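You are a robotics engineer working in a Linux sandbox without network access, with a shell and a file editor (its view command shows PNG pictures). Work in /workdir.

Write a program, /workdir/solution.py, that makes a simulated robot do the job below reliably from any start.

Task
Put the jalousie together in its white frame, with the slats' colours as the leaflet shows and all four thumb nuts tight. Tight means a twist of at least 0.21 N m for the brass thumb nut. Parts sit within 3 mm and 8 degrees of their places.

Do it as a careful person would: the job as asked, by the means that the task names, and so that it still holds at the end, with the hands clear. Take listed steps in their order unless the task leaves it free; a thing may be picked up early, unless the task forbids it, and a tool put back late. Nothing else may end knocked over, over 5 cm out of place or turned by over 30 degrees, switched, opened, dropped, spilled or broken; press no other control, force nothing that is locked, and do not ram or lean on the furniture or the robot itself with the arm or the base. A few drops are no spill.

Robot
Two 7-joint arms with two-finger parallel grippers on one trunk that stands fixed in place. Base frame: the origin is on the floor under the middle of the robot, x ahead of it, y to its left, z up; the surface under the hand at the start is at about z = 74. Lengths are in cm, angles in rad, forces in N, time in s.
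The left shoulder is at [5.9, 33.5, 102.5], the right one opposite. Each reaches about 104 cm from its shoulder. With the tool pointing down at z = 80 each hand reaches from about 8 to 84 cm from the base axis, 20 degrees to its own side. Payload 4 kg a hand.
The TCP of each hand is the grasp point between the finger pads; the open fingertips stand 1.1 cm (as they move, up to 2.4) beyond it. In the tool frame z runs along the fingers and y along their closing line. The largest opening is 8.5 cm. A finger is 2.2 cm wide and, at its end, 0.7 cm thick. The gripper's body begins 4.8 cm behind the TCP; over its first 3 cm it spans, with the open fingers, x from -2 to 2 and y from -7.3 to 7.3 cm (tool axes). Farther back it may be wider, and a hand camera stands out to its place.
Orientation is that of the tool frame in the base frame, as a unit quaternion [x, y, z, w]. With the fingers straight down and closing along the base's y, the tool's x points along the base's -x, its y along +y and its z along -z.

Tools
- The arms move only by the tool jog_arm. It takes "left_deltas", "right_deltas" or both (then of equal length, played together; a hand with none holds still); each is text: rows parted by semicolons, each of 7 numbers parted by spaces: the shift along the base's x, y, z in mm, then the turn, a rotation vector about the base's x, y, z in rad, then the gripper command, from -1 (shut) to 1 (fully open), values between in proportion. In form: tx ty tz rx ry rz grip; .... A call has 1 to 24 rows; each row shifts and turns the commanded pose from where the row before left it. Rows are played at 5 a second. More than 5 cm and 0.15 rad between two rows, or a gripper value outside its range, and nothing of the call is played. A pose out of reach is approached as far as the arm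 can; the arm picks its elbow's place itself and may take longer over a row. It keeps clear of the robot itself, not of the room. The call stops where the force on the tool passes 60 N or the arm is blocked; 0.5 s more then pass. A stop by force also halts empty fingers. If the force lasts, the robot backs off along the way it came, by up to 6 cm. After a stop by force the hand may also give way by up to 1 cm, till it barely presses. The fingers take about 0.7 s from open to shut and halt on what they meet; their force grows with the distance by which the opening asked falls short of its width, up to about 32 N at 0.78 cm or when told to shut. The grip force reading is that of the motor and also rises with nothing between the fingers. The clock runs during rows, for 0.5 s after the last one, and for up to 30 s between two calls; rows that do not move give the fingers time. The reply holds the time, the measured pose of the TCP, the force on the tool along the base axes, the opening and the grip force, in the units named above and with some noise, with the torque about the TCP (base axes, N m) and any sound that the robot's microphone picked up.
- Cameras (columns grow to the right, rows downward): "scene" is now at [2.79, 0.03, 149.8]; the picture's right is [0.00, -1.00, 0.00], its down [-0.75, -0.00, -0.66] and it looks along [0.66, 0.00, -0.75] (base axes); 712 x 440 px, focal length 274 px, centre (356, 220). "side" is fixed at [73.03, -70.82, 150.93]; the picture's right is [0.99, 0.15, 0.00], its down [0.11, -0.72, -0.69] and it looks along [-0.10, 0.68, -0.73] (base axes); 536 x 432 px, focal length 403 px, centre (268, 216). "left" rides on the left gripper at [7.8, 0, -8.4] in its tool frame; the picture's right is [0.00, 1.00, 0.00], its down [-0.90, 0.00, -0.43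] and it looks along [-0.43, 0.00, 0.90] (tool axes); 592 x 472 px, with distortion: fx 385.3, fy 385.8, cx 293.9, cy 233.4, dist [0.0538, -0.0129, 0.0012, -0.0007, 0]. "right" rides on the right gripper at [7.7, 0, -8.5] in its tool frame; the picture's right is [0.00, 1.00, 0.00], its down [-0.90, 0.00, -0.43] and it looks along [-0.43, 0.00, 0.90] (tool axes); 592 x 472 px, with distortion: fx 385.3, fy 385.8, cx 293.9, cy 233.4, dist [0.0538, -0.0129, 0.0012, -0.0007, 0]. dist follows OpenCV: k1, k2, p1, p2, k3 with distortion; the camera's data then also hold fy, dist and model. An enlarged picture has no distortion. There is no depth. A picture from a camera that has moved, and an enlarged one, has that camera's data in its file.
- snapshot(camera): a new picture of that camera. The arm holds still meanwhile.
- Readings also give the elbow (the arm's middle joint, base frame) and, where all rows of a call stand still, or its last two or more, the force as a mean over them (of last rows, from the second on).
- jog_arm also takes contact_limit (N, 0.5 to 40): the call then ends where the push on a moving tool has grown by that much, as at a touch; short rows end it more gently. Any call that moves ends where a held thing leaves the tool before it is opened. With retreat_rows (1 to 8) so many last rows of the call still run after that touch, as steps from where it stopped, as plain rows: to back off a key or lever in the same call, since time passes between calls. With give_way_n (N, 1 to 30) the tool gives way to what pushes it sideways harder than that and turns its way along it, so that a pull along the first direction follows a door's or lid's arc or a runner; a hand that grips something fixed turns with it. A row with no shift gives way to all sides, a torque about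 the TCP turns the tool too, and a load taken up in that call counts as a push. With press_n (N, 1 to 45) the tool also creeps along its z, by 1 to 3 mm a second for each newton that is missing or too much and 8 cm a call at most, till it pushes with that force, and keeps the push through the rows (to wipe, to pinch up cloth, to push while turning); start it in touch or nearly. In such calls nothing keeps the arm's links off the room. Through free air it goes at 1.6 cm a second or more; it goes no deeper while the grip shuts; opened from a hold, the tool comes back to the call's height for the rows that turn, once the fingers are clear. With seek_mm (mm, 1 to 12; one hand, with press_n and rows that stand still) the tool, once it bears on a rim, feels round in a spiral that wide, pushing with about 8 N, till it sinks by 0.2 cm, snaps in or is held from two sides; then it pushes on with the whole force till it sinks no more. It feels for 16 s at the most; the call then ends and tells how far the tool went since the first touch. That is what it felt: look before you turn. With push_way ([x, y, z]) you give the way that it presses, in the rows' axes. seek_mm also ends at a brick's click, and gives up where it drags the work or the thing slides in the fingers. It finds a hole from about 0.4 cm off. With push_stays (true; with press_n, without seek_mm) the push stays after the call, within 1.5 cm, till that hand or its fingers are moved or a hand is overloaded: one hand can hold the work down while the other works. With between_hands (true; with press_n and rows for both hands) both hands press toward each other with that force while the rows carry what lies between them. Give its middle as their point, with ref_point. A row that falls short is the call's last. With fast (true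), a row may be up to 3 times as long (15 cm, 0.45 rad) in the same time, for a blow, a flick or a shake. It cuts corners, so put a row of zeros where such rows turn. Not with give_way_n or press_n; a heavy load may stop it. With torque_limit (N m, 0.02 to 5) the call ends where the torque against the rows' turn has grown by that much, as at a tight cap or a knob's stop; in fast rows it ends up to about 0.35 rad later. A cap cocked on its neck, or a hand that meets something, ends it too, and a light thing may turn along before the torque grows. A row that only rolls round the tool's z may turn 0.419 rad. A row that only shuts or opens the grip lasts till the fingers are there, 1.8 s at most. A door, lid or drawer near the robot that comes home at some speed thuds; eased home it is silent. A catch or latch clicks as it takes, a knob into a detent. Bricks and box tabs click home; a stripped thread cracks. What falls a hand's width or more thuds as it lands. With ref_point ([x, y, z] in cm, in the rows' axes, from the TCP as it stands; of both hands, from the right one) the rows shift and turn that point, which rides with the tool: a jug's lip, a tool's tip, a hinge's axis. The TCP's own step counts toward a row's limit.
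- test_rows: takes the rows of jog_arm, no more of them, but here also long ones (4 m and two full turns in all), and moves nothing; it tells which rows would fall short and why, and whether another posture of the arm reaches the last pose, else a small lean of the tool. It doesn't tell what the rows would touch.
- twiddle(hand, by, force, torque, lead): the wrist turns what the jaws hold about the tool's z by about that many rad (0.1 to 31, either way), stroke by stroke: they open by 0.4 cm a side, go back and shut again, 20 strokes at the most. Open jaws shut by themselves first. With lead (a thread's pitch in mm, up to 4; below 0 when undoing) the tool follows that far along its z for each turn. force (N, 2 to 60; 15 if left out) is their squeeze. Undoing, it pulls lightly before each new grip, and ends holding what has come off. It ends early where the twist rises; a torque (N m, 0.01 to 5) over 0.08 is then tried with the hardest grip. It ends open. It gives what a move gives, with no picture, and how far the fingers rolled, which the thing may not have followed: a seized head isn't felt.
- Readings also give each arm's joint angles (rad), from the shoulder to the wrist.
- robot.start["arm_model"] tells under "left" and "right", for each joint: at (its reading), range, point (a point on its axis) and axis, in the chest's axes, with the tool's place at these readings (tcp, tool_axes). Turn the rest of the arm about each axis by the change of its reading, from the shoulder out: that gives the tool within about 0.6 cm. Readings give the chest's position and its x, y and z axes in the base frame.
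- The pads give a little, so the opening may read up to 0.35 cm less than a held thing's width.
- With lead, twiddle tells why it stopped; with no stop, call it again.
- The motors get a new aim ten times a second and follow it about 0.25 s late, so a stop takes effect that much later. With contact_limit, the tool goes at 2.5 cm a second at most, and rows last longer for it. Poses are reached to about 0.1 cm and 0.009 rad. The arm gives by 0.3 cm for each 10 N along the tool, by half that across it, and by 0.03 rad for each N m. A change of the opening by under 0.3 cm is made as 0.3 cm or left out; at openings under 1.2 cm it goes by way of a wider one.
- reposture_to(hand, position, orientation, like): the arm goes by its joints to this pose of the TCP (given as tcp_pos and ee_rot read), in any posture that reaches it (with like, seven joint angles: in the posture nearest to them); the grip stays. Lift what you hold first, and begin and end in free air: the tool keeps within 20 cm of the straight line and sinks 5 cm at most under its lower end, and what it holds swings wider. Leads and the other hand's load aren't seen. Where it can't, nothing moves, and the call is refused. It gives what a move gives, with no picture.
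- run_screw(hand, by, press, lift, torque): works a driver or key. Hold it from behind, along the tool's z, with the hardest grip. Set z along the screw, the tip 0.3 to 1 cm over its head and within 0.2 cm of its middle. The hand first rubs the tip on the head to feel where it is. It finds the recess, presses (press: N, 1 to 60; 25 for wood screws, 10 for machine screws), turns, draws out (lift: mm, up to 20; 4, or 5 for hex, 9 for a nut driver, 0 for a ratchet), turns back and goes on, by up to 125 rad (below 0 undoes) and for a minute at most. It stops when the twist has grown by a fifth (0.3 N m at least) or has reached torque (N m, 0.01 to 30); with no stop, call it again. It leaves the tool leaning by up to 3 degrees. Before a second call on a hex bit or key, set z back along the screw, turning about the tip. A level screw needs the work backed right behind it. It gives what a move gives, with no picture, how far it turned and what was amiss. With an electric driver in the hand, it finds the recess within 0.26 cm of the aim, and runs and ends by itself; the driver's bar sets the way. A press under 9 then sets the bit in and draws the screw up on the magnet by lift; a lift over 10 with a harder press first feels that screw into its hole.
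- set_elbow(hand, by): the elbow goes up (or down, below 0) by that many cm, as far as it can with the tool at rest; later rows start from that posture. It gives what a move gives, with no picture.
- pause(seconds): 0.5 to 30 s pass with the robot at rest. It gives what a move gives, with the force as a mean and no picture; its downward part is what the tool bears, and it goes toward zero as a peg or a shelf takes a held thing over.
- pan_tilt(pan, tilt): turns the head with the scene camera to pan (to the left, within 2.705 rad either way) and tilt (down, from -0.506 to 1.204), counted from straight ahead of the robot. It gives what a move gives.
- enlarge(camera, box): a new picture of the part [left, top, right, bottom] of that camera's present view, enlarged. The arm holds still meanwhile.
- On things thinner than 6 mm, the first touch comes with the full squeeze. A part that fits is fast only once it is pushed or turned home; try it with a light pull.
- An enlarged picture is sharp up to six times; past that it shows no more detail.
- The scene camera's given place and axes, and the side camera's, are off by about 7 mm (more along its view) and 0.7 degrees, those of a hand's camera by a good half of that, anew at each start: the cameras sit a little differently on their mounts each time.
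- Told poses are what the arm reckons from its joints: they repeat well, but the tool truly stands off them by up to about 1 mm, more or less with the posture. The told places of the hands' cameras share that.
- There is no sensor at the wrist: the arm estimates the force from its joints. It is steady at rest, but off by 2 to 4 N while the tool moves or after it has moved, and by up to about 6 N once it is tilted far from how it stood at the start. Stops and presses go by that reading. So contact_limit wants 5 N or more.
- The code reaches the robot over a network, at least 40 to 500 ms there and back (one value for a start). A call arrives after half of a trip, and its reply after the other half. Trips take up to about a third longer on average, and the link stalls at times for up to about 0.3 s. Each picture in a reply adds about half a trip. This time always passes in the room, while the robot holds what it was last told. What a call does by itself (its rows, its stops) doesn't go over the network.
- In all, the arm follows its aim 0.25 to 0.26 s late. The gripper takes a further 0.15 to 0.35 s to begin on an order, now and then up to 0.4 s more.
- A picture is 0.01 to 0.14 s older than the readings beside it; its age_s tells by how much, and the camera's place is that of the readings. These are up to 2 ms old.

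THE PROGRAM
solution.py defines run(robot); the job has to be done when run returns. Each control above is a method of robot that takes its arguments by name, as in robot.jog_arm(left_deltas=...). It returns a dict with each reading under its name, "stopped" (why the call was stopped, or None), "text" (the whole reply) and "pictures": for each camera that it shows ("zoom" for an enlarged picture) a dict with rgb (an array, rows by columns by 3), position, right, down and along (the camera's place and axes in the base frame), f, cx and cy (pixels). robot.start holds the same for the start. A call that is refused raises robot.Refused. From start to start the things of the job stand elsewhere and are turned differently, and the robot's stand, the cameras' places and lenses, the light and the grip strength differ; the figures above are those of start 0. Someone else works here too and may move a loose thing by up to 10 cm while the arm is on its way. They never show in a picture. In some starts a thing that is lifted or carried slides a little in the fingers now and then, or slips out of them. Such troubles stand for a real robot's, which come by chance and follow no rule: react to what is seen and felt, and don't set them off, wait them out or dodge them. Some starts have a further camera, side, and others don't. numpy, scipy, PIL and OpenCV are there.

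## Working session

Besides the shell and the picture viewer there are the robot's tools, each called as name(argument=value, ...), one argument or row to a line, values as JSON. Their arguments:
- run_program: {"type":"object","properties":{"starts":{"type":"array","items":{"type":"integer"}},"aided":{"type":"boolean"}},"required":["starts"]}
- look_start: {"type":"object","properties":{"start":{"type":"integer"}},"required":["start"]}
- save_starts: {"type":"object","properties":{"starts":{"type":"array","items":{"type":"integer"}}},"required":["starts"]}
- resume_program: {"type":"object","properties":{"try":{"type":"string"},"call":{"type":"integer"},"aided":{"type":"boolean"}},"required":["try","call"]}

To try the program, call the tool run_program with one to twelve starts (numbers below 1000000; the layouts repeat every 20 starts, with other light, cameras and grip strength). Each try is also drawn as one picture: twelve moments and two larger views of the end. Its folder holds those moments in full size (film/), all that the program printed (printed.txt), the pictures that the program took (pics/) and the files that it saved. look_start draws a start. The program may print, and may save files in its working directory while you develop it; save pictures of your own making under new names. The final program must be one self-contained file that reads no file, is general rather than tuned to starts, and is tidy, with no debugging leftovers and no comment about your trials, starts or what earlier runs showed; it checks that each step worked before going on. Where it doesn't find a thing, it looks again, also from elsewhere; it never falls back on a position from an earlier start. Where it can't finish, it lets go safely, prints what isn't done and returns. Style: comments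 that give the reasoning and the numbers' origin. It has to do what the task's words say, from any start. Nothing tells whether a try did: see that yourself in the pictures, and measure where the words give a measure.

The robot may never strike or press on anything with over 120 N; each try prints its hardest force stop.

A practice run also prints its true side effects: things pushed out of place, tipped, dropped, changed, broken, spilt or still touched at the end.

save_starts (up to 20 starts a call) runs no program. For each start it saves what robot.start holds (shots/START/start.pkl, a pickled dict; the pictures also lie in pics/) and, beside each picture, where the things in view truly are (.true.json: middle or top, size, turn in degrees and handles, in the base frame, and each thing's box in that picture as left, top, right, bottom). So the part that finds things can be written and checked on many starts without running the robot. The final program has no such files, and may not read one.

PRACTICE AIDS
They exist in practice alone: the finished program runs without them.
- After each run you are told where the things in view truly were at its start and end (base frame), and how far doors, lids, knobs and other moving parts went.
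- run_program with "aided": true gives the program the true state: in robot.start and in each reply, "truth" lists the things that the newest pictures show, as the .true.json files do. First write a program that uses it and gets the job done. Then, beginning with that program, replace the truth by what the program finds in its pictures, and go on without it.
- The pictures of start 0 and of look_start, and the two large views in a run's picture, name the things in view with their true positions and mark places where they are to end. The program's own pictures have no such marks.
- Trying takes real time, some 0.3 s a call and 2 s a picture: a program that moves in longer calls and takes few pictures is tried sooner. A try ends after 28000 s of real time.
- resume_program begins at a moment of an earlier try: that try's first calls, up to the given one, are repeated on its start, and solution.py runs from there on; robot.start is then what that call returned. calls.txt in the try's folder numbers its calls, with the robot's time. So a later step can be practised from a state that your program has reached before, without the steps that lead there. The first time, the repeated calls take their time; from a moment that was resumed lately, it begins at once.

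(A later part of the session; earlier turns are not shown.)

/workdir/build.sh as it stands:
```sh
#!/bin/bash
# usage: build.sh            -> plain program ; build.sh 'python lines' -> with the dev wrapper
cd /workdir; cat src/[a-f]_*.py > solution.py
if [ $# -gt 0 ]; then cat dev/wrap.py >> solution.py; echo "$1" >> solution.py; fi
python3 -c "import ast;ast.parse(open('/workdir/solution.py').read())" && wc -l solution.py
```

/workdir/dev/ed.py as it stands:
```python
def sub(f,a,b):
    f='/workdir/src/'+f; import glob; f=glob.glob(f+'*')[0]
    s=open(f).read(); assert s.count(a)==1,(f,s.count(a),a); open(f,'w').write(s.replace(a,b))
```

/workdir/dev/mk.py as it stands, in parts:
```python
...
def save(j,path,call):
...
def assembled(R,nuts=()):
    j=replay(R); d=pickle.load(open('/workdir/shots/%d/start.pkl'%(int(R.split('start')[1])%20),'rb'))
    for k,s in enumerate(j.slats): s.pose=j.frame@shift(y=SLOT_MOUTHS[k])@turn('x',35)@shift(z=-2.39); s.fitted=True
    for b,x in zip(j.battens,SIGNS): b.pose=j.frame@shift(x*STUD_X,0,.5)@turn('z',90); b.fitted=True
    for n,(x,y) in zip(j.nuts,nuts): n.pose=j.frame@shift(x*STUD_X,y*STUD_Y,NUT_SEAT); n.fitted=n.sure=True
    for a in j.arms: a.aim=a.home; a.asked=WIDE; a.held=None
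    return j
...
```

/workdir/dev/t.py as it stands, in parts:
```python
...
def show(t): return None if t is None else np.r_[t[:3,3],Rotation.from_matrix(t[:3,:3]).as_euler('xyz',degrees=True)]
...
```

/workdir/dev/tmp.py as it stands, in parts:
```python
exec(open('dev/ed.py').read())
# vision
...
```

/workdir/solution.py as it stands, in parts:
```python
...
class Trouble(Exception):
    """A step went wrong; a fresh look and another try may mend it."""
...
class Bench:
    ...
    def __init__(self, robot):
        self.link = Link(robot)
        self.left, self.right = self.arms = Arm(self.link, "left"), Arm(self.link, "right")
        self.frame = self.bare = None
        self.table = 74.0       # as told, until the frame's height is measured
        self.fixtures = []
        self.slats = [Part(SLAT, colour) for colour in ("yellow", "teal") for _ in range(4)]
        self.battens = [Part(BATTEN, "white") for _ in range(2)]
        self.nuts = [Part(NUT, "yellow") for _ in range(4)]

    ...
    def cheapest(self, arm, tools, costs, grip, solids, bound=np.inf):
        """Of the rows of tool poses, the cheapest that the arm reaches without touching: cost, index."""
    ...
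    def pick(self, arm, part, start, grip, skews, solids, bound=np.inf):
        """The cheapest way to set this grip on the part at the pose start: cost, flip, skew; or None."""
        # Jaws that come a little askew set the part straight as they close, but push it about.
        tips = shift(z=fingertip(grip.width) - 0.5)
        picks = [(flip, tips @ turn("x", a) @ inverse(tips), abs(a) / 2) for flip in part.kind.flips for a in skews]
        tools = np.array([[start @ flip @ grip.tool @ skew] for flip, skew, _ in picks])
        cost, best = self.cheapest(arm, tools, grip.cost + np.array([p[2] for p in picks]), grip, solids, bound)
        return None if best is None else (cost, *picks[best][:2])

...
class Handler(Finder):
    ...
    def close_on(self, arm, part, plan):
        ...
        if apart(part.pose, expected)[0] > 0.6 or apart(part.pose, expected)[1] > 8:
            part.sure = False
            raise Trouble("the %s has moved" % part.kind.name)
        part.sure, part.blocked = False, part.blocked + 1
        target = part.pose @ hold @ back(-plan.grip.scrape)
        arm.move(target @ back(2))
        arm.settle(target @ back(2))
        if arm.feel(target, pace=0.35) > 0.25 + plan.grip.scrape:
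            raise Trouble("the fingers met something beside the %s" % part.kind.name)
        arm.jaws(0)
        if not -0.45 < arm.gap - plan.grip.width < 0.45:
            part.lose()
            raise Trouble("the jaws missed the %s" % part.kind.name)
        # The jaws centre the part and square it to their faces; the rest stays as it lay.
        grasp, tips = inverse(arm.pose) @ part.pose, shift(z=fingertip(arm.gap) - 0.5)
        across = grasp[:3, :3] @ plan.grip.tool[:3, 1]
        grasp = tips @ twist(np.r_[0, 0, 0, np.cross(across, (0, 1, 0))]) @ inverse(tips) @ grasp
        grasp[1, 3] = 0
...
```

```bash
cd /workdir && cat src/c_arm.py
```

```text
# ------------------------------------------------------------------------------------- arms

class Trouble(Exception):
    """A step went wrong; a fresh look and another try may mend it."""


class Missing(Trouble):
    """A part wasn't found anywhere on the table."""


DOWN = turn("x", 180)       # the tool pointing down, with its camera on the far side
WIDE = 8.5                  # the largest opening
HOVER = 7.0                 # this far back along the tool, the hand camera has a grip point mid-picture


def attitude(yaw=0, lean=0, roll=0):
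    """A tool orientation; lean brings the wrist toward the robot, roll takes it to the right."""
    return turn("z", yaw) @ turn("x", roll) @ turn("y", -lean) @ DOWN


def back(distance):
    return shift(z=-distance)


def fingertip(gap):
    """How far the tips stand beyond the TCP: 2.4 nearly shut, 1.1 wide open, on the linkage's arc."""
    return 2.38 - 1.28 * (max(gap - 1.5, 0) / 7) ** 2


@functools.lru_cache(None)
def gripper(gap):
    """The hand as boxes in the tool's axes, from its data sheet and from pictures of it."""
    tip, inner = fingertip(gap), gap / 2
    # A finger in steps from its chamfered end: half width, thickness, from and to behind the tip.
    finger = ((0.7, 0.7, 0, 0.4), (1.1, 0.75, 0.4, 2.0), (1.1, 1.4, 2.0, 3.8),
              (1.4, 2.4, 3.8, 4.6), (1.9, 3.4, 4.6, 6.0))
    prisms = [box((-half, half), (s * inner, s * (inner + thick)), (tip - start, tip - end))
              for half, thick, start, end in finger for s in SIGNS]
    knuckle = max(6.4, inner + 3.1)
    prisms += [box((-2, 2), (-max(5, inner + 3.1), max(5, inner + 3.1)), (tip - 6, tip - 7.2)),
               box((-2, 2), (-knuckle, knuckle), (tip - 7.2, -7.8)),
               box((-4, 4), (-6.4, 6.4), (-7.8, -10)), box((-4.6, 4.6), (-4.6, 4.6), (-10, -20)),
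               box((5.8, 9.8), (-2, 2), (-6.4, -11.5)),         # the camera
               box((-6.2, -3), (-1.7, 1.7), (-7.3, -11.5)),     # the block opposite
               box((4, 8), (-4.6, 4.6), (-14, -19))]            # the wrist's white housing
    return Shape(prisms, gap=1.0, drawn=False)


def between(a, b, shares):
    """Tool poses from a to b. Tilt and yaw blend apart, so the wrist never goes the long way round."""
    ends = []
    for t in (a, b):
        tilt = unit(np.cross(-UP, t[:3, 2])) * np.radians(angle(-UP, t[:3, 2]))
        ahead = Rotation.from_rotvec(-tilt).apply(t[:3, 0])
        ends.append(np.r_[t[:3, 3], tilt, np.arctan2(ahead[1], ahead[0])])
    blend = ends[0] + np.asarray(shares)[:, None] * (ends[1] - ends[0])
    return twist(blend[:, :6]) @ twist(blend[:, 6:] * (0, 0, 0, 0, 0, 1)) @ DOWN


def trace(corners, pace):
    """One pose for each row of a way through the corners. A still row at each keeps it from being cut."""
    poses = []
    for a, b in zip(corners, corners[1:]):
        rough = between(a, b, np.linspace(0, 1, 5))
        swept = sum(apart(*pair)[1] for pair in zip(rough, rough[1:]))
        count = int(np.ceil(max(apart(a, b)[0] / pace, swept / min(7.5, 4 * pace))))    # a row may turn 8.6 deg
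        if apart(a, b)[0] + swept > 1e-3:
            poses += [*between(a, b, np.arange(1, count + 1) / count), b]
    return poses or [corners[-1]]


class Arm:
    """One arm: its reach, its commanded pose (aim), and the part it holds (at grasp, from the tool)."""

    HOME = [0, 0.5, 0, 1.8, 0, 0.8, 0]      # joint angles with the elbow up and the wrist untwisted

    def __init__(self, link, name):
        self.link, self.name, self.side = link, name, 1 if name == "left" else -1
        model = link.robot.start["arm_model"][name]
        joints = np.array(model["point"] + [model["tcp"]]) + link.robot.start["chest position"]
        self.shoulder = joints[1]
        self.upper, self.fore, self.hand = np.linalg.norm(np.diff(joints[[1, 3, 5, 7]], axis=0), axis=1)
        self.home = pose((32, 58 * self.side, 100)) @ DOWN      # beside the work, out of the head's sight
        self.camera = inverse(self.pose) @ View(link.robot.start["pictures"][name]).told
        self.aim, self.asked = self.pose, WIDE
        self.held = self.grasp = self.width = None

    def reading(self, what):
        return np.array(self.link.last[self.name + "_" + what])

    @property
    def pose(self):
        return pose(self.reading("tcp_pos"), Rotation.from_quat(self.reading("ee_rot")).as_matrix())

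    @property
    def gap(self):
        return float(self.reading("finger_gap"))

    def solids(self):
        return gripper(round(self.gap, 1)).placed(self.pose)

    def strain(self, poses):
        """How awkward tool poses are with the elbow up: 0 at ease, 4 at a joint's limit, inf beyond reach."""
        way = poses[..., :3, 2]
        to = poses[..., :3, 3] - self.hand * way - self.shoulder
        reach = np.linalg.norm(to, axis=-1, keepdims=True)
        hinge = unit(np.cross((0, 0.15 * self.side, 1), to))
        along = np.clip((self.upper ** 2 - self.fore ** 2 + reach ** 2) / (2 * reach), -self.upper, self.upper)
        forearm = to - along * unit(to) - np.sqrt(self.upper ** 2 - along ** 2) * np.cross(unit(to), hinge)
        wrist = np.cross(forearm, way)
        bend, swing, roll = (np.degrees(np.arccos(np.clip((unit(a) * unit(b)).sum(-1), -1, 1))) for a, b in (
            (forearm, way), (hinge, wrist), (wrist, -poses[..., :3, 1])))
        reach, full = reach[..., 0], self.upper + self.fore
        # Each term is 1 where its joint is as near its end, or the wrist as near straight, as works well.
        terms = ((reach - full + 9) / 7.5, (36 - reach) / 10, (35 - bend) / 22, (bend - 85) / 25,
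                 (swing - 30) / 90, (roll - 30) / 120, (way[..., 2] + 0.7) / 0.35)
        return np.where(reach < full - 0.9, 4 * sum(np.maximum(term, 0) ** 2 for term in terms), np.inf)

    def raised(self, t, level):
        """The pose t at no less than this height; a stretched arm has to draw in as it rises."""
        t = moved(t, max(0, level - t[2, 3]) * UP)
        inward = unit((self.shoulder - t[:3, 3]) * (1, 1, 0))
        ways = np.array([moved(t, distance * inward) for distance in np.arange(0, 6, 0.5)])
        return ways[np.isfinite(self.strain(ways)).argmax()]

    def rows(self, poses, gaps=()):
        """The rows from the present aim through the poses, as the robot takes them."""
        steps = [step(a, b) for a, b in zip([self.aim, *poses], poses)]
        return {self.name + "_deltas": ";".join(
            " ".join("%.5f" % v for v in (*by[:3] * 10, *by[3:], 2 * gap / WIDE - 1))
            for by, gap in zip(steps, gaps or itertools.repeat(self.asked)))}

    def play(self, poses, gaps=(), give=0.45, **options):
        """Go through the poses, one to a row; tells whether the last was reached without a stop.

        gaps: the jaws' opening in each row; give: how far a load may keep the tool from its aim.
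        """
        def there():
            distance, degrees = apart(self.pose, self.aim)
            return distance < give and degrees < 6 * give

        for first in range(0, len(poses), 24):
            batch, openings = poses[first:first + 24], gaps[first:first + 24]
            stopped = self.link.call("jog_arm", **self.rows(batch, openings), **options)["stopped"]
            self.aim, self.asked = batch[-1], openings[-1] if openings else self.asked
            if not (stopped or there()):        # a stretched arm may just be late
                self.link.call("jog_arm", **self.rows([self.aim] * 5))
            # A row out of reach isn't reported as a stop, but like one it resets the commanded pose.
            arrived = not stopped and there()
            if not arrived:
                self.aim = self.pose
            if self.held and self.gap < 0.4 * self.width:
                part = self.let_go()
                part.lose()
                raise Trouble("a %s slipped out of the %s hand" % (part.kind.name, self.name))
            if not arrived:
                return False
        return True

    def move(self, *corners, pace=4.0):
        if not self.play(trace([self.aim, *corners], pace)):
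            raise Trouble("the %s arm stopped short (%s)" % (self.name, self.link.last["stopped"]))

    def toward(self, target):
        """The aim that brings the measured pose to target: the joints stick by up to a millimetre."""
        return stepped(self.aim, step(self.pose, target))

    def settle(self, target):
        for _ in range(3):
            distance, degrees = apart(self.pose, target)
            if distance < 0.035 and degrees < 0.13:
                break
            self.move(self.toward(target), pace=2.0)

    def feel(self, target, limit=7, pace=0.2):
        """Creep to target, stopping at a touch; tells how far short of it the tool is, along its way.

        The force reading wanders by 4 N, hence the limit. At 1 cm/s a stop comes 2.5 mm late: 8 N more.
        """
        way = unit(target[:3, 3] - self.pose[:3, 3])
        self.play(trace([self.aim, self.toward(target)], pace), contact_limit=limit)
        return way @ (target[:3, 3] - self.pose[:3, 3])

    def jaws(self, gap):
        self.play([self.aim], [gap], give=1.0)

    def let_go(self):
        """Book the held part as lying where the hand has it."""
        part, self.held = self.held, None
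        part.pose = self.pose @ self.grasp
        return part

    def can_follow(self, poses):
        """The robot's own verdict on a way: it knows the present posture and the other arm."""
        some = [poses[i] for i in sorted(set(np.linspace(0, len(poses) - 1, 24).round().astype(int)))]
        return self.name + " hand would fall short" not in self.link.robot.test_rows(**self.rows(some))

    def swing_to(self, target):
        """Go by the joints, which also untwists the arm. For free air only."""
        try:
            self.link.call("reposture_to", hand=self.name, position=target[:3, 3].tolist(), like=self.HOME,
                           orientation=Rotation.from_matrix(target[:3, :3]).as_quat().tolist())
        except self.link.robot.Refused as why:
            raise Trouble("the %s arm has no way to its pose (%s)" % (self.name, why))
        self.aim = target if apart(self.pose, target)[0] < 0.45 else self.pose


class Link:
    """The robot and its latest readings."""

    def __init__(self, robot):
        self.robot, self.last = robot, robot.start

    def call(self, control, **arguments):
        self.last = {**self.last, **getattr(self.robot, control)(**arguments)}
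        return self.last


# ------------------------------------------------------------------------------------ parts

# tool: the tool's pose in the part's axes; width: what the jaws then span; opening: to get round it;
# scrape: how much farther the tool goes to take it, so that the tips brush what it lies on.
Grip = namedtuple("Grip", "tool width opening cost scrape", defaults=[0, 0])
# flips: turns that leave it looking the same; turns: orientations to search from, a reach apart at
# its ends; viewing: camera distance that shows it whole; least: cm2 of its colour worth a look.
Kind = namedtuple("Kind", "name shape flips turns reach viewing least")


def bar_grip(top, sink, lean, along, width):
    """The tool over a bar's top face, with the fingertips' lowest corner sink below that face."""
    slant = np.radians(abs(lean))
    past = (sink - 0.7 * np.sin(slant)) / np.cos(slant)
    return shift(along, 0, top) @ attitude(lean=lean) @ back(fingertip(width) - past)


def turns(yaws, pitches, rolls):
    return np.array([turn("z", a) @ turn("y", b) @ turn("x", c) for a in yaws for b in pitches for c in rolls])


BAR_FLIPS = np.array([np.eye(4)] + [turn(axis, 180) for axis in "xyz"])
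SLAT = Kind("slat", SLAT_SHAPE, BAR_FLIPS,
            turns(range(0, 180, 10), (0, 12, -12, 25, -25), range(0, 180, 30)), 1.0, 25, 3.0)
BATTEN = Kind("batten", BATTEN_SHAPE, BAR_FLIPS,
              turns(range(0, 180, 6), (0, 6, -6, 13, -13), range(0, 180, 45)), 1.0, 32, 15.0)
NUT = Kind("nut", NUT_SHAPE, turns(range(0, 360, 60), [0], [0]),
           np.array([t @ turn("z", spin) for spin in (0, 20, 40) for t in [np.eye(4), DOWN, *(
               turn("z", a) @ turn("y", b) for b in range(22, 160, 22) for a in range(0, 360, 24))]]), 0.5, 19, 1.0)

# A slat is held by its top 1.3 cm: then it is 1.5 cm into its slot before the fingers near the frame.
# An opening of 1.8 leaves 6 mm to the slat and 8 mm to its neighbours in the rack.
SLOT_GRIPS = [Grip(bar_grip(2, 1.3, lean, 0, 0.6), 0.6, 1.8, abs(lean - 15) / 20) for lean in (15, 25, 5, 35)]
FACE_GRIPS = [Grip(bar_grip(2, sink, lean, along, 0.6), 0.6, 1.8,
                   abs(lean - 15) / 20 + abs(along) / 2 + 3 * (1.3 - sink))
              for lean in (15, 0, 30, -15, 45, -30) for along in (0, 2, -2, 4, -4) for sink in (1.3, 0.8)]
# A slat that lies flat can only be taken by its edges. Tips that are 2 mm off the table ride over it.
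EDGE_GRIPS = [Grip(turn("x", 90) @ bar_grip(0.3, sink, lean, along, 4.0), 4.0, opening,
                   abs(lean - 10) / 20 + abs(along) / 4 + 3 * (0.9 - sink) + (5.0 - opening), max(0, 0.63 - sink))
              for lean in (0, 15, -15, 30) for along in (-2.5, 2.5, -4.5, 4.5, 0, -6, 6)
              for sink in (0.9, 0.48) for opening in (5.0, 4.5)]
BATTEN_GRIPS = [Grip(bar_grip(0.5, sink, lean, along, 2.8), 2.8, 4.0,
                     abs(lean - 20) / 30 + abs(along) / 3 + 2 * (1.2 - sink))
                for lean in (20, 10, 30, 0, 40, -15) for along in (0, -3, 3) for sink in (1.2, 0.8)]
# One that has fallen into the gap between frame and tray has nothing but its ends in the open.
END_GRIPS = [Grip(bar_grip(0.5, sink, lean, along, 2.8), 2.8, 4.0,
                  3 + abs(along) / 2 + abs(lean) / 30 + 4 * (0.8 - sink))
             for lean in (0, 20) for along in (0, -7, 7, -11, 11, -12, 12, -13, 13) for sink in (0.8, 0.5)]
SIDE_GRIPS = [Grip(turn("x", 90) @ bar_grip(1.4, 1.3, lean, along, 1.0), 1.0, 2.2, 2 + abs(along) / 2)
              for lean in (0, 15, 30) for along in (0, -4, 4, -12.5, 12.5)]


def nut_grip(lean, past, spin=0):
    """The tips end past cm beyond the hexagon's middle: at 0.75 they clear the batten by 2.5 mm.

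    The jaws close farthest, to 2.52, and hold steadiest where they meet two of its corners.
    """
    width = 2.9 * np.cos(np.radians(30 - abs(spin)))
    return Grip(turn("z", 30 + spin) @ shift(z=0.35) @ attitude(lean=lean) @ back(fingertip(width) - past),
                width, width + 1.2, abs(lean) / 60 + abs(spin) / 30 + 3 * (0.75 - past))


WRENCH_GRIPS = [nut_grip(lean, past) for lean in (0, 10, 20, 30, 40, 45) for past in (0.75, 0.5)]
ANY_NUT_GRIPS = [nut_grip(lean, past, spin) for lean in range(-165, 181, 15) for past in (0.75, 0.4, 0.05, -0.2)
                 for spin in (0, 15, -15, 30)]
ALL_GRIPS = {"slat": FACE_GRIPS + EDGE_GRIPS, "batten": BATTEN_GRIPS + END_GRIPS + SIDE_GRIPS, "nut": ANY_NUT_GRIPS}

# Tilts at which a part may be let go on the table, the best first. A batten on its narrow side tips over
# from 20 degrees on. A nut rights itself from up to 38 degrees; one that is upside down is too far round
# for a single grip, and first goes on its side. A nut is tilted about the line that its jaws close along.
SLAT_RESTS = [np.eye(4)]
BATTEN_RESTS = turns([0], [0], (0, 45, -45))
NUT_RESTS, NUT_SIDE_RESTS = ([turn("y", tilt) @ turn("z", spin) for tilt in tilts for spin in (-30, -60)]
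                             for tilts in ((0, 18, -18), (90, 105)))


class Part:
    """A loose part. pose is None while it isn't found; sure once a hand camera has measured it."""

    def __init__(self, kind, colour):
        self.kind, self.colour = kind, colour
        self.pose = self.last_place = None
        self.sure = self.fitted = False
        self.blocked = 0        # how often in a row it couldn't be taken

    def lose(self):
        if self.pose is not None:
            self.last_place = self.pose[:3, 3]
        self.pose, self.sure = None, False

    def nearest_flip(self, t, like):
        """The pose t, relabelled by the part's symmetry to be nearest to like."""
        return min(t @ self.kind.flips, key=lambda flipped: apart(flipped, like)[1])
```

```bash
cd /workdir && head -5 runs/042_start408/calls.txt; wc -l runs/042_start4*/calls.txt; python - <<'E'
import re
for r in ('408','417'):
    L=open('runs/042_start%s/calls.txt'%r).read().splitlines()
    print(r,len(L))
    print('\n'.join(l[:110] for l in L[-3:]))
E
```

```text
1 2.4 s jog_arm
2 9.3 s reposture_to
3 14.4 s jog_arm
4 21.7 s reposture_to
5 22.8 s pan_tilt
 1282 runs/042_start408/calls.txt
 1241 runs/042_start411/calls.txt
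  893 runs/042_start415/calls.txt
 1227 runs/042_start417/calls.txt
 4643 total
408 1282
1280 2841.1 s jog_arm
1281 2842.3 s reposture_to
1282 2842.4 s enlarge
417 1227
1225 2426.9 s jog_arm
1226 2428.4 s reposture_to
1227 2428.5 s enlarge
```

```bash
cd /workdir && python - <<'E'
import re
for r,a,b in (('408',560,1010),('417',600,1010)):
    L=[l.split() for l in open('runs/042_start%s/calls.txt'%r).read().splitlines()]
    out=[]
    for p,l in zip(L,L[1:]):
        n=int(l[0]); dt=float(l[1])-float(p[1])
        if a<=n<=b:
            k=l[3]
            out.append(('%d:'%n if n%20==0 else '')+(('%.0f'%dt) if k=='jog_arm' else k[:4].upper()))
    print(r,' '.join(out))
E
```

```text
408 560:ENLA ENLA ENLA ENLA TEST 3 SNAP TEST 3 SNAP TEST 3 SNAP 2 1 1 1 2 1 2 580:TEST 4 SNAP ENLA 2 1 1 3 1 1 1 SNAP ENLA TEST 4 REPO ENLA ENLA ENLA TEST 600:4 SNAP TEST 2 SNAP TEST 3 REPO TEST 4 SNAP 2 1 1 1 2 1 1 TEST 5 620:SNAP 2 1 1 2 4 1 SNAP 4 7 1 6 2 2 1 1 8 1 6 6 640:3 6 1 2 1 11 6 2 11 1 6 6 1 1 3 11 1 6 2 2 660:1 1 16 1 6 7 2 11 1 2 1 10 2 2 12 1 6 2 1 1 680:3 11 1 6 1 3 1 1 7 2 1 1 1 1 1 1 1 1 1 1 700:2 1 12 1 1 1 1 1 1 1 1 1 1 1 1 2 SNAP TEST 4 REPO 720:ENLA ENLA ENLA ENLA TEST 3 SNAP TEST 3 SNAP TEST 6 1 SNAP 2 2 1 1 2 1 740:1 TEST 3 SNAP 2 1 1 2 6 6 12 7 10 1 1 15 12 6 5 10 760:1 1 12 7 10 6 12 6 1 1 11 10 7 7 6 1 1 6 7 2 780:11 10 2 1 12 7 6 10 8 2 2 1 10 10 11 2 7 1 1 11 800:1 1 1 5 1 1 1 1 1 1 1 1 1 8 1 1 5 2 2 1 820:1 1 1 1 1 1 7 1 5 1 1 1 1 1 1 1 1 1 11 1 840:1 5 1 2 1 1 1 1 1 1 1 1 1 8 1 5 1 1 1 1 860:1 1 2 2 1 11 1 4 1 1 1 1 1 1 2 1 2 1 7 1 880:5 1 1 1 1 1 1 1 1 1 11 1 5 1 1 1 1 1 1 1 900:1 1 1 1 1 7 1 5 1 1 1 1 1 1 1 1 1 7 1 6 920:1 1 1 1 1 1 1 1 1 1 7 1 6 1 1 1 1 1 1 1 940:2 1 11 1 5 1 1 2 1 1 1 1 1 1 1 1 2 TEST 4 REPO 960:ENLA SNAP ENLA ENLA ENLA TEST 4 SNAP TEST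 2 SNAP TEST 3 SNAP 2 1 1 1 2 1 980:6 1 1 1 1 1 1 8 1 1 1 1 1 12 1 1 1 1 1 8 1000:1 1 1 1 1 1 7 1 1 1 1
417 600:TEST 4 REPO ENLA ENLA ENLA TEST 3 SNAP TEST 3 SNAP TEST 3 SNAP 2 1 1 1 2 620:2 2 TEST 4 SNAP 2 1 1 2 18 2 1 SNAP 8 6 7 3 6 1 1 640:1 1 1 1 1 1 1 1 1 4 1 2 1 1 1 6 1 1 1 1 660:1 1 5 1 1 1 1 1 1 1 1 1 1 1 1 1 1 1 4 1 680:6 1 1 1 1 2 2 4 1 1 1 1 1 1 1 1 1 1 1 7 700:7 3 1 1 1 1 1 1 1 1 5 2 1 1 1 1 1 1 1 1 720:1 1 1 2 1 6 1 5 1 1 1 1 1 1 1 1 1 4 2 1 740:1 1 1 1 1 1 1 1 1 1 7 7 3 6 1 1 1 1 4 2 760:1 1 1 1 1 1 1 1 1 1 1 2 1 6 5 1 1 1 1 1 780:1 1 1 1 4 1 1 1 1 1 1 1 1 1 1 1 1 6 1 4 800:1 1 1 1 1 1 1 1 1 5 1 1 1 1 1 1 1 1 1 1 820:1 1 7 7 3 2 1 6 1 1 1 1 4 1 1 1 1 1 1 1 840:1 1 1 1 1 1 6 5 1 1 1 1 1 1 1 1 1 1 1 1 860:7 4 1 1 1 1 1 1 1 1 2 4 1 2 1 1 1 1 1 1 880:1 1 1 1 1 7 2 1 7 3 6 6 7 2 2 1 7 1 1 1 900:4 1 1 1 1 1 1 1 1 1 1 1 1 1 1 8 3 6 1 1 920:1 1 1 1 4 1 1 1 1 1 1 1 1 1 1 1 1 1 8 3 940:2 1 6 1 1 1 1 1 2 1 4 1 2 1 7 6 1 1 1 4 960:1 1 1 1 1 1 1 1 1 1 1 1 7 2 1 2 TEST 4 2 ENLA 980:ENLA TEST 4 SNAP TEST 2 SNAP TEST 3 SNAP 2 1 1 1 2 1 6 6 7 3 1000:6 1 1 6 2 1 1 4 1 1 2
```

```bash
cd /workdir && python - <<'E'
exec(open('dev/ed.py').read())
sub('d_',"""        self.fixtures = []
""","""        self.fixtures = []
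        self.met = []           # tool poses short of which the fingers met something
""")
sub('d_',"""        cost, best = self.cheapest(arm, tools, grip.cost + np.array([p[2] for p in picks]), grip, solids, bound)
""","""        costs = grip.cost + np.array([p[2] for p in picks])
        for t in self.met:      # what was in the way may have gone, so the same grip (within 25 deg) is only dearer
            near = np.linalg.norm(tools[:, 0, :3, 3] - t[:3, 3], axis=1) < 1.5
            costs = costs + 4 * (near & (np.abs(tools[:, 0, :3, 1] @ t[:3, 1]) > 0.9))
        cost, best = self.cheapest(arm, tools, costs, grip, solids, bound)
""")
sub('f_',"""            raise Trouble("the fingers met something beside the %s" % part.kind.name)
""","""            self.met.append(target)
            raise Trouble("the fingers met something beside the %s" % part.kind.name)
""")
E
./build.sh; awk 'length>120' solution.py; python dev/names.py | grep -v "unused local"; diff /tmp/final_v3.py solution.py; cat dev/dry.py | head -40
```

```text
2019 solution.py
self attrs undefined {'CELL', 'MAP_FROM', 'HOME'}
885a886
>         self.met = []           # tool poses short of which the fingers met something
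966c967,971
<         cost, best = self.cheapest(arm, tools, grip.cost + np.array([p[2] for p in picks]), grip, solids, bound)
---
>         costs = grip.cost + np.array([p[2] for p in picks])
>         for t in self.met:      # what was in the way may have gone, so the same grip (within 25 deg) is only dearer
>             near = np.linalg.norm(tools[:, 0, :3, 3] - t[:3, 3], axis=1) < 1.5
>             costs = costs + 4 * (near & (np.abs(tools[:, 0, :3, 1] @ t[:3, 1]) > 0.9))
>         cost, best = self.cheapest(arm, tools, costs, grip, solids, bound)
1444a1450
>             self.met.append(target)
"""Dry run of the planning (perfect arms and vision) for whole layouts; usage: dry.py lo hi moved_rounds"""
exec(open('/workdir/dev/drop.py').read().split("if __name__")[0])
FR={0:(74,-.5),1:(64,-5.5),2:(69,-.5),3:(69,-5.5),4:(59,-5.5),5:(64,4.5),6:(69,-5.5),7:(69,-.5),8:(59,4.5),9:(69,-10.5),10:(64,-10.5),11:(74,-5.5),12:(74,-10.5),13:(64,-5.5),14:(59,-10.5),15:(69,-5.5),18:(69,-5.5),16:(64,-5.5),17:(69,-.5),19:(54,-5.5)}
def nuts_of(s):
    T={}
    for f in glob.glob('/workdir/shots/%d/pics/*.true.json'%s):
        d=json.load(open(f)); d=d if isinstance(d,list) else d.get('things',d)
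        for x in d:
            if 'thumb' in x['name']: T[tuple(x['centre'])]=(x['yaw'],x.get('tilt'))
    return [shift(*p)@turn('z',y)@turn('y',t if t>5 else 0) for p,(y,t) in T.items()]
def make(s,rng,move):
    j=state('024_start45','s01'); new=shift(FR[s][0]-.1+rng.normal()*.1,FR[s][1]+rng.normal()*.1,j.frame[2,3])@turn('z',rng.normal()*.3); M=new@inverse(j.frame)
    j.frame=new; j.fixtures=[f.placed(M) for f in j.fixtures]
    for p in j.slats+j.battens: p.pose=M@p.pose
    truth=dict(zip(j.nuts,nuts_of(s)))
    for n in j.nuts: n.pose=truth[n]
    for n in j.nuts:
        while move:
            t=moved(truth[n],np.r_[rng.uniform(-10,10,2),0])@turn('z',rng.uniform(0,360)); l=apply(inverse(j.frame),t[:3,3])
            if np.linalg.norm(t[:2,3]-truth[n][:2,3])>10 or l[0]<-19.5 or l[0]>11 or l[1]<-43.5 or abs(l[0])<10 and abs(l[1])<15: continue
            ok=[z for z in (.9,1.7) if j.room(apply(pose((*t[:2,3],j.table+z+.1),upright(t)[:3,:3]),NUT_SHAPE.skin),j.solids(n))>0.03]
            if ok and (ok[0]==.9 or min(f.distance(np.r_[t[:2,3],j.table+.1]) for f in j.fixtures)<-0.05):
                n.pose=truth[n]=pose((*t[:2,3],j.table+ok[0]),upright(t)[:3,:3]); break
    j.notes=[]
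    for arm in j.arms:
        def put(t,arm=arm):
            arm.aim=t; j.link.last[arm.name+'_tcp_pos']=t[:3,3]; j.link.last[arm.name+'_ee_rot']=Rotation.from_matrix(t[:3,:3]).as_quat()
        def play(poses,gaps=(),arm=arm,put=put,**k):
            if gaps: arm.asked=gaps[-1]
            j.link.last[arm.name+'_finger_gap']=arm.width if arm.held else arm.asked
            if not np.isfinite(arm.strain(np.array(poses))).all(): j.notes.append('beyond reach in '+sys._getframe(2).f_code.co_name)
            put(poses[-1]); return True
        def swing(t,arm=arm,put=put):
            if t is not arm.home: j.notes.append('swing from '+sys._getframe(2).f_code.co_name)
            put(t)
        arm.play=play; arm.can_follow=lambda p:True; arm.swing_to=swing; arm.settle=lambda t,put=put:put(t); put(arm.home)
    class V: pass
    def snap(c): v=V(); a=getattr(j,c); v.eye=(a.pose@a.camera)[:3,3]; v.pose=a.pose@a.camera; return v
    j.snap=snap; j.zoom=lambda *a:None; j.register=lambda v,*a:v; j.follow_frame=lambda:j.park(*j.arms); j.map_table=j.follow_frame
    def close_on(arm,part,plan):
```

```bash
cd /workdir && python - <<'E'
import re
for r,a,b in (('408',1000,1300),('415',540,900)):
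    L=[l.split() for l in open('runs/042_start%s/calls.txt'%r).read().splitlines()]
    out=[]
    for p,l in zip(L,L[1:]):
        n=int(l[0]); dt=float(l[1])-float(p[1])
        if a<=n<=b:
            k=l[3]
            out.append(('%d:'%n if n%20==0 else '')+(('%.0f'%dt) if k=='jog_arm' else k[:1].upper()))
    print(r,' '.join(out))
E
cat dev/wrap.py; cat dev/mk.py | head -50
```

```text
408 1000:1 1 1 1 1 1 7 1 1 1 1 8 2 1 1 1 1 1 12 2 1020:1 1 2 1 9 2 1 1 1 1 1 2 S T 4 R E E E E 1040:T 4 S T 2 S T 4 R T 4 S 2 1 1 1 2 1 1 T 1060:3 S 2 1 1 2 3 6 1 6 6 2 1 1 16 1 6 6 2 11 1080:1 1 1 11 6 2 11 1 6 6 1 1 8 6 1 6 6 3 1 1 1100:12 1 6 2 2 11 1 1 1 11 6 3 11 1 6 6 1 1 8 11 1120:1 6 1 2 1 1 13 2 1 1 1 1 1 1 1 1 1 1 1 2 1140:1 8 1 1 1 1 1 1 1 1 1 1 2 1 3 S T 3 R E 1160:E E T 3 S T 2 S T 2 S 2 1 1 1 2 1 1 T 3 1180:S 2 1 1 2 4 1 S 4 11 1 6 6 2 1 1 16 1 6 6 1200:3 6 1 1 1 11 6 2 12 1 7 6 1 1 8 11 1 6 6 2 1220:1 1 7 1 6 6 2 11 2 2 1 10 2 3 11 1 6 6 1 1 1240:8 11 1 6 6 3 2 1 13 1 2 1 1 1 1 1 1 1 1 1 1260:1 2 1 9 1 2 1 1 1 1 1 1 1 1 1 2 1 2 S T 1280:4 R E
415 540:2 1 1 1 1 1 2 S T 4 R E E E T 3 S T 2 S 560:T 3 S 2 1 1 1 2 1 1 T 3 S 2 1 1 2 6 1 S 580:7 6 7 3 6 1 1 6 7 3 6 6 2 1 8 3 6 6 7 3 600:1 1 7 6 7 2 6 1 1 7 7 3 6 6 1 1 8 3 6 6 620:7 2 1 1 6 6 7 3 6 1 1 8 1 1 1 5 1 1 1 1 640:1 1 1 1 1 2 S T 4 R E E E T 3 S T 2 S T 660:2 S 2 1 1 1 2 1 1 T 5 S 2 1 1 2 6 1 S 4 680:8 1 6 3 3 1 1 7 1 6 2 2 7 1 1 1 6 3 3 8 700:1 6 3 1 1 3 7 1 6 2 2 2 1 7 1 6 2 3 7 1 720:2 1 6 3 3 7 1 6 2 2 1 3 7 1 6 2 3 1 1 9 740:2 1 1 1 1 2 1 2 1 1 1 1 2 1 8 2 2 1 1 2 760:1 1 1 1 1 1 2 1 2 S T 5 R E E E T 2 S T 780:2 S T 2 S 2 1 1 1 2 1 1 T 4 S 2 1 1 2 3 800:8 1 7 2 3 1 1 7 1 6 2 3 7 1 1 1 6 2 3 7 820:1 6 2 1 1 3 7 1 6 2 3 2 1 8 1 6 2 2 7 1 840:1 1 6 2 3 7 1 6 2 1 1 3 7 1 6 2 3 1 1 8 860:2 1 1 1 1 1 1 1 1 1 1 1 1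 2 1 8 2 2 1 1 880:1 1 1 1 1 1 2 1 2 S T 3 R E


# ======================================================================== dev wrapper
import pickle, time, sys, traceback, os, warnings
warnings.filterwarnings('ignore',message='Gimbal')
np.set_printoptions(precision=2, suppress=True, linewidth=200)
LOG=open('log.txt','w'); J=None; NPIC=[0]; FITS=[]; NCALL=[0]
def L(*a):
    print('%6.1f'%(J.link.last['time_s'] if J else 0),*a,file=LOG,flush=True)
def sh(t): return 'None' if t is None else '%s%s'%(t[:3,3].round(2),Rotation.from_matrix(t[:3,:3]).as_euler('xyz',degrees=True).round(1))
def truth(kind,t):
    T=[x for x in (J.link.last.get('truth') or []) if kind in x['name']]
    if not T or t is None: return ''
    x=min(T,key=lambda x:np.linalg.norm(x['centre']-t[:3,3])); return 'TRUE %s yaw %s tilt %s err %s'%(x['centre'],x['yaw'],x['tilt'],t[:3,3]-x['centre'])
def after(cls,name,fn):
    old=getattr(cls,name)
    def new(self,*a,**k):
        t0=time.process_time(); r=old(self,*a,**k); fn(self,r,time.process_time()-t0,*a,**k); return r
    setattr(cls,name,new)
def _call(s,r,dt,control,**k):
    NCALL[0]+=1
    if control in('snapshot','enlarge'): NPIC[0]+=1
    if r.get('stopped'): L('  STOP',r['stopped'][:110])
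    extra=[l for l in r['text'].split('\n') if any(w in l.lower() for w in('sound','heard','microph','thud','crack','click'))]
    if extra: L('  SOUND',extra)
after(Link,'call',_call)
after(View,'__init__',lambda s,r,dt,*a,**k:setattr(s,'n',NPIC[0]))
LASTQ=[None]
def _q(s,r,dt,t):
    LASTQ[0]=(len(FITS),[v.n for v in s.views],np.round(r,2).tolist())
    FITS.append(dict(views=[(v.n,v.pose.copy()) for v in s.views],shape=[k for k in('FRAME','SLAT_SHAPE','BATTEN_SHAPE','NUT_SHAPE') if globals()[k] is s.shape][0],t=t,q=r))
after(Fit,'quality',_q)
after(Finder,'detect',lambda s,r,dt,part,*a,**k:L('  detect',part.kind.name,sh(r),LASTQ[0],'%.1fs'%dt,truth(part.kind.name,r)))
after(Finder,'frame_in',lambda s,r,dt,*a:L('  frame_in',sh(r),LASTQ[0]))
after(Finder,'register',lambda s,r,dt,v,*a:L('  register',step(s.frame,FITS[-1]['t'])*[1,1,1,57.3,57.3,57.3],LASTQ[0]))
after(Finder,'calibrate',lambda s,r,dt:L('CAL',sh(s.frame),{k:sh(m) for k,m in s.mounts.items()},truth('frame',s.frame)))
after(Finder,'read_leaflet',lambda s,r,dt:L('LEAFLET',r))
after(Finder,'blobs',lambda s,r,dt,v,p:L('  blobs',p.kind.name,v.n,[np.median(b,axis=0).round(0).tolist() for b in r[:8]]))
def _plan(s,r,dt,part,start,*a,**k):
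    if start is not part.pose and dt<0.5: return
    L('  plan',part.kind.name,start[:3,3].round(1),'%.1fs'%dt,r and '%s cost %.1f w %.1f grip %s skew %.0f goal %s'%(r.arm.name,r.cost,r.grip.width,sh(r.grip.tool@DOWN),apart(r.skew,np.eye(4))[1],sh(r.goal.poses[0])))
after(Bench,'plan',_plan)
def _feel(s,r,dt,t,**k): L('  feel',s.name,'short %.2f'%r,'err',step(t,s.pose)*[1,1,1,57.3,57.3,57.3],'F',s.reading('ft_force'),'q',s.reading('joint angles').round(1),truth(s.held.kind.name,s.pose@s.grasp) if s.held else '')
after(Arm,'feel',_feel)
after(Arm,'can_follow',lambda s,r,dt,p:r or L('  CANNOT FOLLOW',s.name,sh(s.aim),sh(p[-1]),s.reading('joint angles')))
after(Arm,'swing_to',lambda s,r,dt,t:np.allclose(t,s.home) or L('  SWING',s.name,sh(t),s.reading('joint angles')))
after(Handler,'close_on',lambda s,r,dt,arm,part,plan:L('  held',arm.name,'gap',arm.gap,arm.reading('gripper_force'),truth(part.kind.name,arm.pose@arm.grasp)))
after(Handler,'push_home',lambda s,r,dt,*a:L('  pushed home, felt %.2f'%r))
after(Handler,'check_seat',lambda s,r,dt,*a:L('  seat off %.2f'%r))
_g=Handler.gauge
def gauge(s,arm):
    b=arm.pose@arm.grasp; r=_g(s,arm); a=arm.pose@arm.grasp; L('  gauge',step(b,a)*[1,1,1,57.3,57.3,57.3],LASTQ[0],truth(arm.held.kind.name,a)); return r
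Handler.gauge=gauge
_pl=Arm.play
DROP=None; RNG=np.random.default_rng(0); DROPS=[0]
def play(s,poses,gaps=(),**k):
    fr=sys._getframe(1)
    if DROP and s.held and fr.f_code.co_name=='move' and fr.f_back.f_code.co_name=='travel' and DROPS[0]>0 and RNG.random()<DROP:
        DROPS[0]-=1; n=int(RNG.integers(0,max(1,min(EARLY,len(poses)-2)))); poses=(list(poses)+[poses[-1]]*4)[:n+4]
        L('  INJECT',s.held.kind.name,s.name,'row',n,sh(poses[min(n+1,len(poses)-1)]@s.grasp))
        return _pl(s,poses+[poses[-1]]*2,[0]*n+[s.width+0.5]*5+[0],**k)
    if fr.f_code.co_name=='screw' and len(poses)==1: L('  creep',step(poses[0],s.pose)*[1,1,1,57.3,57.3,57.3])
    r=_pl(s,poses,gaps,**k)
    if fr.f_code.co_name=='wind':
        if s.gap>2.57 or s.asked==0 or not r or np.abs(s.reading('ft_force')).max()>9: L('  stroke',len(poses),r,'T',s.reading('torque'),'F',s.reading('ft_force'),'gap',s.gap,s.reading('gripper_force'),truth('nut',s.pose)[:46])
    elif len(poses)==3 and all(p is poses[0] for p in poses): L('  still T',s.reading('torque'),'F',s.reading('ft_force'),'gap',s.gap)
    if not r and 'contact_limit' not in k: L('  NOT ARRIVED',s.name,sh(s.pose),sh(poses[-1]),s.reading('joint angles'),repr(s.link.last['text'][:300]))
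    return r
Arm.play=play
after(Finder,'follow_frame',lambda s,r,dt:L('  frame',sh(s.frame),LASTQ[0]))
def dump(name):
    st={k:v for k,v in J.__dict__.items() if k not in('link','left','right','arms')}
    arms=[{k:v for k,v in a.__dict__.items() if k!='link'} for a in J.arms]
    def enc(o):
        if isinstance(o,Part): return dict(o.__dict__,kind=o.kind.name,_t='Part')
        if isinstance(o,Solid): return dict(o.__dict__,_t='Solid')
        if isinstance(o,View): return dict(o.__dict__,cache={},blind=[],image=o.image.astype(np.uint8),_t='View')
        if isinstance(o,list): return [enc(x) for x in o]
        if isinstance(o,dict): return {k:enc(v) for k,v in o.items()}
        return o
    pickle.dump(enc(dict(st=st,arms=arms,call=NCALL[0],last={k:v for k,v in J.link.last.items() if k not in('pictures','arm_model')})),open(name+'.pkl','wb'))
def restore(robot,path):
    def dec(o):
        if isinstance(o,list): return [dec(x) for x in o]
        if isinstance(o,dict) and '_t' in o:
            x=object.__new__(globals()[o.pop('_t')]); x.__dict__.update(o)
            if isinstance(x,Part): x.kind={'slat':SLAT,'batten':BATTEN,'nut':NUT}[x.kind]
            if isinstance(x,View): x.image=x.image.astype(np.float32)
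            return x
        if isinstance(o,dict): return {k:dec(v) for k,v in o.items()}
        return o
    d=dec(pickle.load(open(path,'rb'))); j=object.__new__(Job); j.__dict__.update(d['st']); j.link=Link(robot); j.link.last={**d['last'],**robot.start}
    j.arms=[]
    for a in d['arms']: x=object.__new__(Arm); x.__dict__.update(a); x.link=j.link; j.arms.append(x)
    j.left,j.right=j.arms; NCALL[0]=d['call']; return j
def run(robot):
    global J
    J=restore(robot,RESUME) if RESUME else Job(robot)
    global RNG; RNG=np.random.default_rng(int(abs(robot.start['left_tcp_pos'][0])*1000)+SEED)
    steps=sum(J.stages(),[]); todo=list(range(FIRST,len(steps))) if ONLY is None else ONLY; ok=True
    try:
        if HOOK: HOOK(J,steps)
        for i in todo:
            name,action=steps[i]; dump('s%02d'%i); L('STEP',i,name,'call',NCALL[0]); DROPS[0]=NDROP*int(i>=DROPFROM)
            if i in PLACES: place_drop(i,*PLACES[i])
            def act():
                try: action()
                except Trouble as e: L('TROUBLE',e); raise
            if not J.attempt(name,act): ok=False; print('FAILED',name)
        dump('end'); L('END call',NCALL[0]); J.attempt('away',J.stand_down)
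    except Exception: L(traceback.format_exc()); print(traceback.format_exc().strip().split("\n")[-1][:200]); ok=False
    pickle.dump(FITS,open('fits.pkl','wb')); print('done' if ok else 'NOT DONE','t',J.link.last['time_s'],'pics',NPIC[0])
EARLY=99; NDROP=1; DROPFROM=0; SEED=0; RESUME=None; FIRST=0; ONLY=None; HOOK=None
def once(s,n,a):
    a(); return True
after(Finder,'best_of',lambda s,r,dt,part,*a,**k:L('  best_of',part.kind.name,sh(r),LASTQ[0],'%.1fs'%dt,truth(part.kind.name,r)))
after(Handler,'fingertips_at',lambda s,r,dt,part,points,ways:L('  fingertip',r and (r[0].name,sh(r[1])),ways[-1]))
PLACES={}
def place_drop(i,x,y,roll,yaw):
    try:
        if i<=8: part=J.next_part([s for s in J.slats if s.colour==J.colours[i-1]],J.frame[:3,3]); grips=FACE_GRIPS
        elif i<=10: J.spot_nuts(); part=J.next_part(J.battens,J.frame[:3,3]); grips=BATTEN_GRIPS
        else: J.spot_nuts(); part=J.next_part([n for n in J.nuts if n.pose is not None],J.frame[:3,3]); grips=WRENCH_GRIPS
        t=J.frame@shift(x+RNG.normal()*.4,y+RNG.normal()*.3,-3)@turn('z',yaw+RNG.normal()*3)@turn('x',roll)
        while J.room(apply(t,part.kind.shape.skin),J.solids(part))<1.0 or J.room(apply(t@grips[0].tool,gripper(3).skin),J.solids(part))<1.0: t=moved(t,.3*UP)
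        plan=J.fetch(part,[Goal(0,[t]),Goal(0,[t@turn('z',180)])],grips,J.arms); arm=plan.arm
        J.travel(arm,tool_for(arm,plan.goal.poses[0])); arm.let_go(); L('  INJECT placed',sh(inverse(J.frame)@part.pose)); arm.jaws(arm.width+1); part.lose(); arm.move(arm.aim@back(4))
    except Trouble as e: L('  placing failed',e)
    J.stand_down(); J.map_table()
exec(open('/workdir/dev/t.py').read())
def save(j,path,call):
    st={k:v for k,v in j.__dict__.items() if k not in('link','left','right','arms','numbers','at') and not callable(v)}
    arms=[{k:v for k,v in a.__dict__.items() if k!='link'} for a in j.arms]
    def enc(o):
        if isinstance(o,Part): return dict(o.__dict__,kind=o.kind.name,_t='Part')
        if isinstance(o,Solid): return dict(o.__dict__,_t='Solid')
        if isinstance(o,View): return dict(o.__dict__,cache={},blind=[],image=o.image.astype(np.uint8),_t='View')
        if isinstance(o,list): return [enc(x) for x in o]
        if isinstance(o,dict): return {k:enc(v) for k,v in o.items()}
        return o
    pickle.dump(enc(dict(st=st,arms=arms,call=call,last={})),open(path,'wb'))
def assembled(R,nuts=()):
    j=replay(R); d=pickle.load(open('/workdir/shots/%d/start.pkl'%(int(R.split('start')[1])%20),'rb'))
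    for k,s in enumerate(j.slats): s.pose=j.frame@shift(y=SLOT_MOUTHS[k])@turn('x',35)@shift(z=-2.39); s.fitted=True
    for b,x in zip(j.battens,SIGNS): b.pose=j.frame@shift(x*STUD_X,0,.5)@turn('z',90); b.fitted=True
    for n,(x,y) in zip(j.nuts,nuts): n.pose=j.frame@shift(x*STUD_X,y*STUD_Y,NUT_SEAT); n.fitted=n.sure=True
    for a in j.arms: a.aim=a.home; a.asked=WIDE; a.held=None
    return j
if __name__=='__main__':
    j=assembled('031_start319',[(1,1)]); save(j,'/tmp/r319.pkl',556); print([show(a.camera) for a in j.arms])
```

```bash
cd /workdir && cp solution.py /tmp/final_v4.py && export OMP_NUM_THREADS=1 OPENBLAS_NUM_THREADS=1 && cat dev/t.py | head -60; cat build.sh; sed -n 716,726p runs/042_start408/calls.txt
```

```text
import pickle,time,sys,json,glob,os
for f in ('a_geom','b_vision','c_arm','d_bench','e_find','f_job'): exec(open('/workdir/src/%s.py'%f).read())
np.set_printoptions(precision=2,suppress=True,linewidth=170)
def rd(n): return sorted(glob.glob('/workdir/runs/%s*'%n))[0]
def pic(run,name):
    p=glob.glob(rd(run)+'/pics/%s*.png'%name)[0]; d=json.load(open(p[:-4]+'.json')); d['rgb']=cv2.imread(p)[...,::-1].copy(); return d
def draw(v,items,k=1):
    im=cv2.resize(np.clip(v.image,0,255).astype(np.uint8),None,fx=k,fy=k,interpolation=cv2.INTER_CUBIC)
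    for sh,t in items:
        s=sh.edges_seen(apply(inverse(t),v.eye)[None])[0]
        for p in v.project(apply(t,sh.edge[s]))[0]:
            if np.abs(p).max()<3000: cv2.circle(im,tuple(np.round(((p+.5)*k-.5)*16).astype(int)),12,(255,0,255),-1,cv2.LINE_AA,4)
    return im
def crop(v,items,p,r,size=300):
    c=v.project(np.array(p,float))[0]; n=r*v.scale(np.array(p,float)); k=size/(2*n)
    M=np.array([[k,0,size/2-k*c[0]],[0,k,size/2-k*c[1]]]); im=cv2.warpAffine(np.clip(v.image,0,255).astype(np.uint8),M,(size,size),flags=cv2.INTER_CUBIC)
    for sh,t in items:
        s=sh.edges_seen(apply(inverse(t),v.eye)[None])[0]
        for q in v.project(apply(t,sh.edge[s]))[0]:
            if np.abs(q).max()<3000: cv2.circle(im,tuple(np.round((M@np.r_[q,1])*16).astype(int)),14,(255,0,255),-1,cv2.LINE_AA,4)
    return im
def mont(ims,cols,sc=1):
    w=max(i.shape[1] for i in ims);h=max(i.shape[0] for i in ims); W=np.zeros((-(-len(ims)//cols)*h,cols*w,3),np.uint8)
    for k,i in enumerate(ims): W[(k//cols)*h:(k//cols)*h+i.shape[0],(k%cols)*w:(k%cols)*w+i.shape[1]]=i
    cv2.imwrite('/workdir/view/a.png',cv2.resize(W,None,fx=sc,fy=sc,interpolation=cv2.INTER_AREA)[...,::-1])
def pics(run,names,cols=2,sc=1): mont([pic(run,n)['rgb'] for n in names],cols,sc)
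def show(t): return None if t is None else np.r_[t[:3,3],Rotation.from_matrix(t[:3,:3]).as_euler('xyz',degrees=True)]
def rect(v,x0,x1,y0,y1,z,s):
    X,Y=np.meshgrid(np.arange(x1,x0,-1/s),np.arange(y1,y0,-1/s),indexing='ij'); uv=v.project(np.stack([X,Y,0*X+z],-1))[0].astype(np.float32)
    return np.clip(cv2.remap(v.image,uv[...,0],uv[...,1],cv2.INTER_LINEAR),0,255).astype(np.uint8)
_P={}
def nth(run,n):
    if run not in _P: _P[run]=sorted([p for p in glob.glob(rd(run)+'/pics/*.png') if not os.path.basename(p).startswith('000_')],key=lambda p:int(os.path.basename(p).split('_')[0]))
    p=_P[run][n-1]; d=json.load(open(p[:-4]+'.json')); d['rgb']=cv2.imread(p)[...,::-1].copy(); d['name']=os.path.basename(p); return d
_F={}
def fits(run):
    if run not in _F: _F[run]=pickle.load(open(rd(run)+'/fits.pkl','rb'))
    return _F[run]
def fv(run,k):
    f=fits(run)[k]; vs=[]
    for n,p in f['views']:
        d=nth(run,n); v=View(d); v.pose=p; v.name=d['name']; vs.append(v)
    return vs,globals()[f['shape']],f['t']
def state(run,name='end'):
    def dec(o):
        if isinstance(o,list): return [dec(x) for x in o]
        if isinstance(o,dict) and '_t' in o:
            x=object.__new__(globals()[o.pop('_t')]); x.__dict__.update(o)
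            if isinstance(x,Part): x.kind={'slat':SLAT,'batten':BATTEN,'nut':NUT}[x.kind]
            if isinstance(x,View): x.image=x.image.astype(np.float32)
            return x
        if isinstance(o,dict): return {k:dec(v) for k,v in o.items()}
        return o
    d=dec(pickle.load(open(rd(run)+'/%s.pkl'%name,'rb'))); j=object.__new__(Job); j.__dict__.update(d['st']); j.link=object.__new__(Link); j.link.last=d['last']
    j.arms=[]
    for a in d['arms']: x=object.__new__(Arm); x.__dict__.update(a); x.link=j.link; j.arms.append(x)
    j.left,j.right=j.arms; return j
def showfit(run,ks,k=1,cols=2):
    ims=[]
    for i in ks:
#!/bin/bash
# usage: build.sh            -> plain program ; build.sh 'python lines' -> with the dev wrapper
cd /workdir; cat src/[a-f]_*.py > solution.py
if [ $# -gt 0 ]; then cat dev/wrap.py >> solution.py; echo "$1" >> solution.py; fi
python3 -c "import ast;ast.parse(open('/workdir/solution.py').read())" && wc -l solution.py
716 1283.5 s snapshot
717 1283.6 s test_rows
718 1287.9 s jog_arm
719 1291.0 s reposture_to
720 1291.0 s enlarge
721 1291.5 s enlarge
722 1291.7 s enlarge
723 1299.1 s enlarge
724 1301.2 s test_rows
725 1304.3 s jog_arm
726 1304.4 s snapshot
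```

```bash
cd /workdir && export OMP_NUM_THREADS=1 OPENBLAS_NUM_THREADS=1 && python - <<'E'
__name__='x'
exec(open('dev/mk.py').read())
j=assembled('042_start408',[(1,1)]); save(j,'/tmp/r408.pkl',720); print(show(j.frame), j.met)
E
./build.sh "
RESUME='/tmp/r408.pkl'; ONLY=[12]
def HOOK(J,steps): J.map_table()
_pl2=Arm.play
def play2(s,poses,gaps=(),**k):
    r=_pl(s,poses,gaps,**k); fr=sys._getframe(1)
    if fr.f_code.co_name in('wind','twist_felt'):
        L('  ',fr.f_code.co_name,len(poses),'asked %.1f'%s.asked,'gap',s.gap,s.reading('gripper_force'),'T',s.reading('torque'),'F',s.reading('ft_force'),'e',step(s.aim,s.pose)*[1,1,1,57.3,57.3,57.3],'q',s.reading('joint angles'),truth('nut',s.pose)[:46])
    return r
Arm.play=play2
"
```

```text
2159 solution.py
Traceback (most recent call last):
  File "<stdin>", line 3, in <module>
AttributeError: 'Job' object has no attribute 'met'. Did you mean: 'get'?
```

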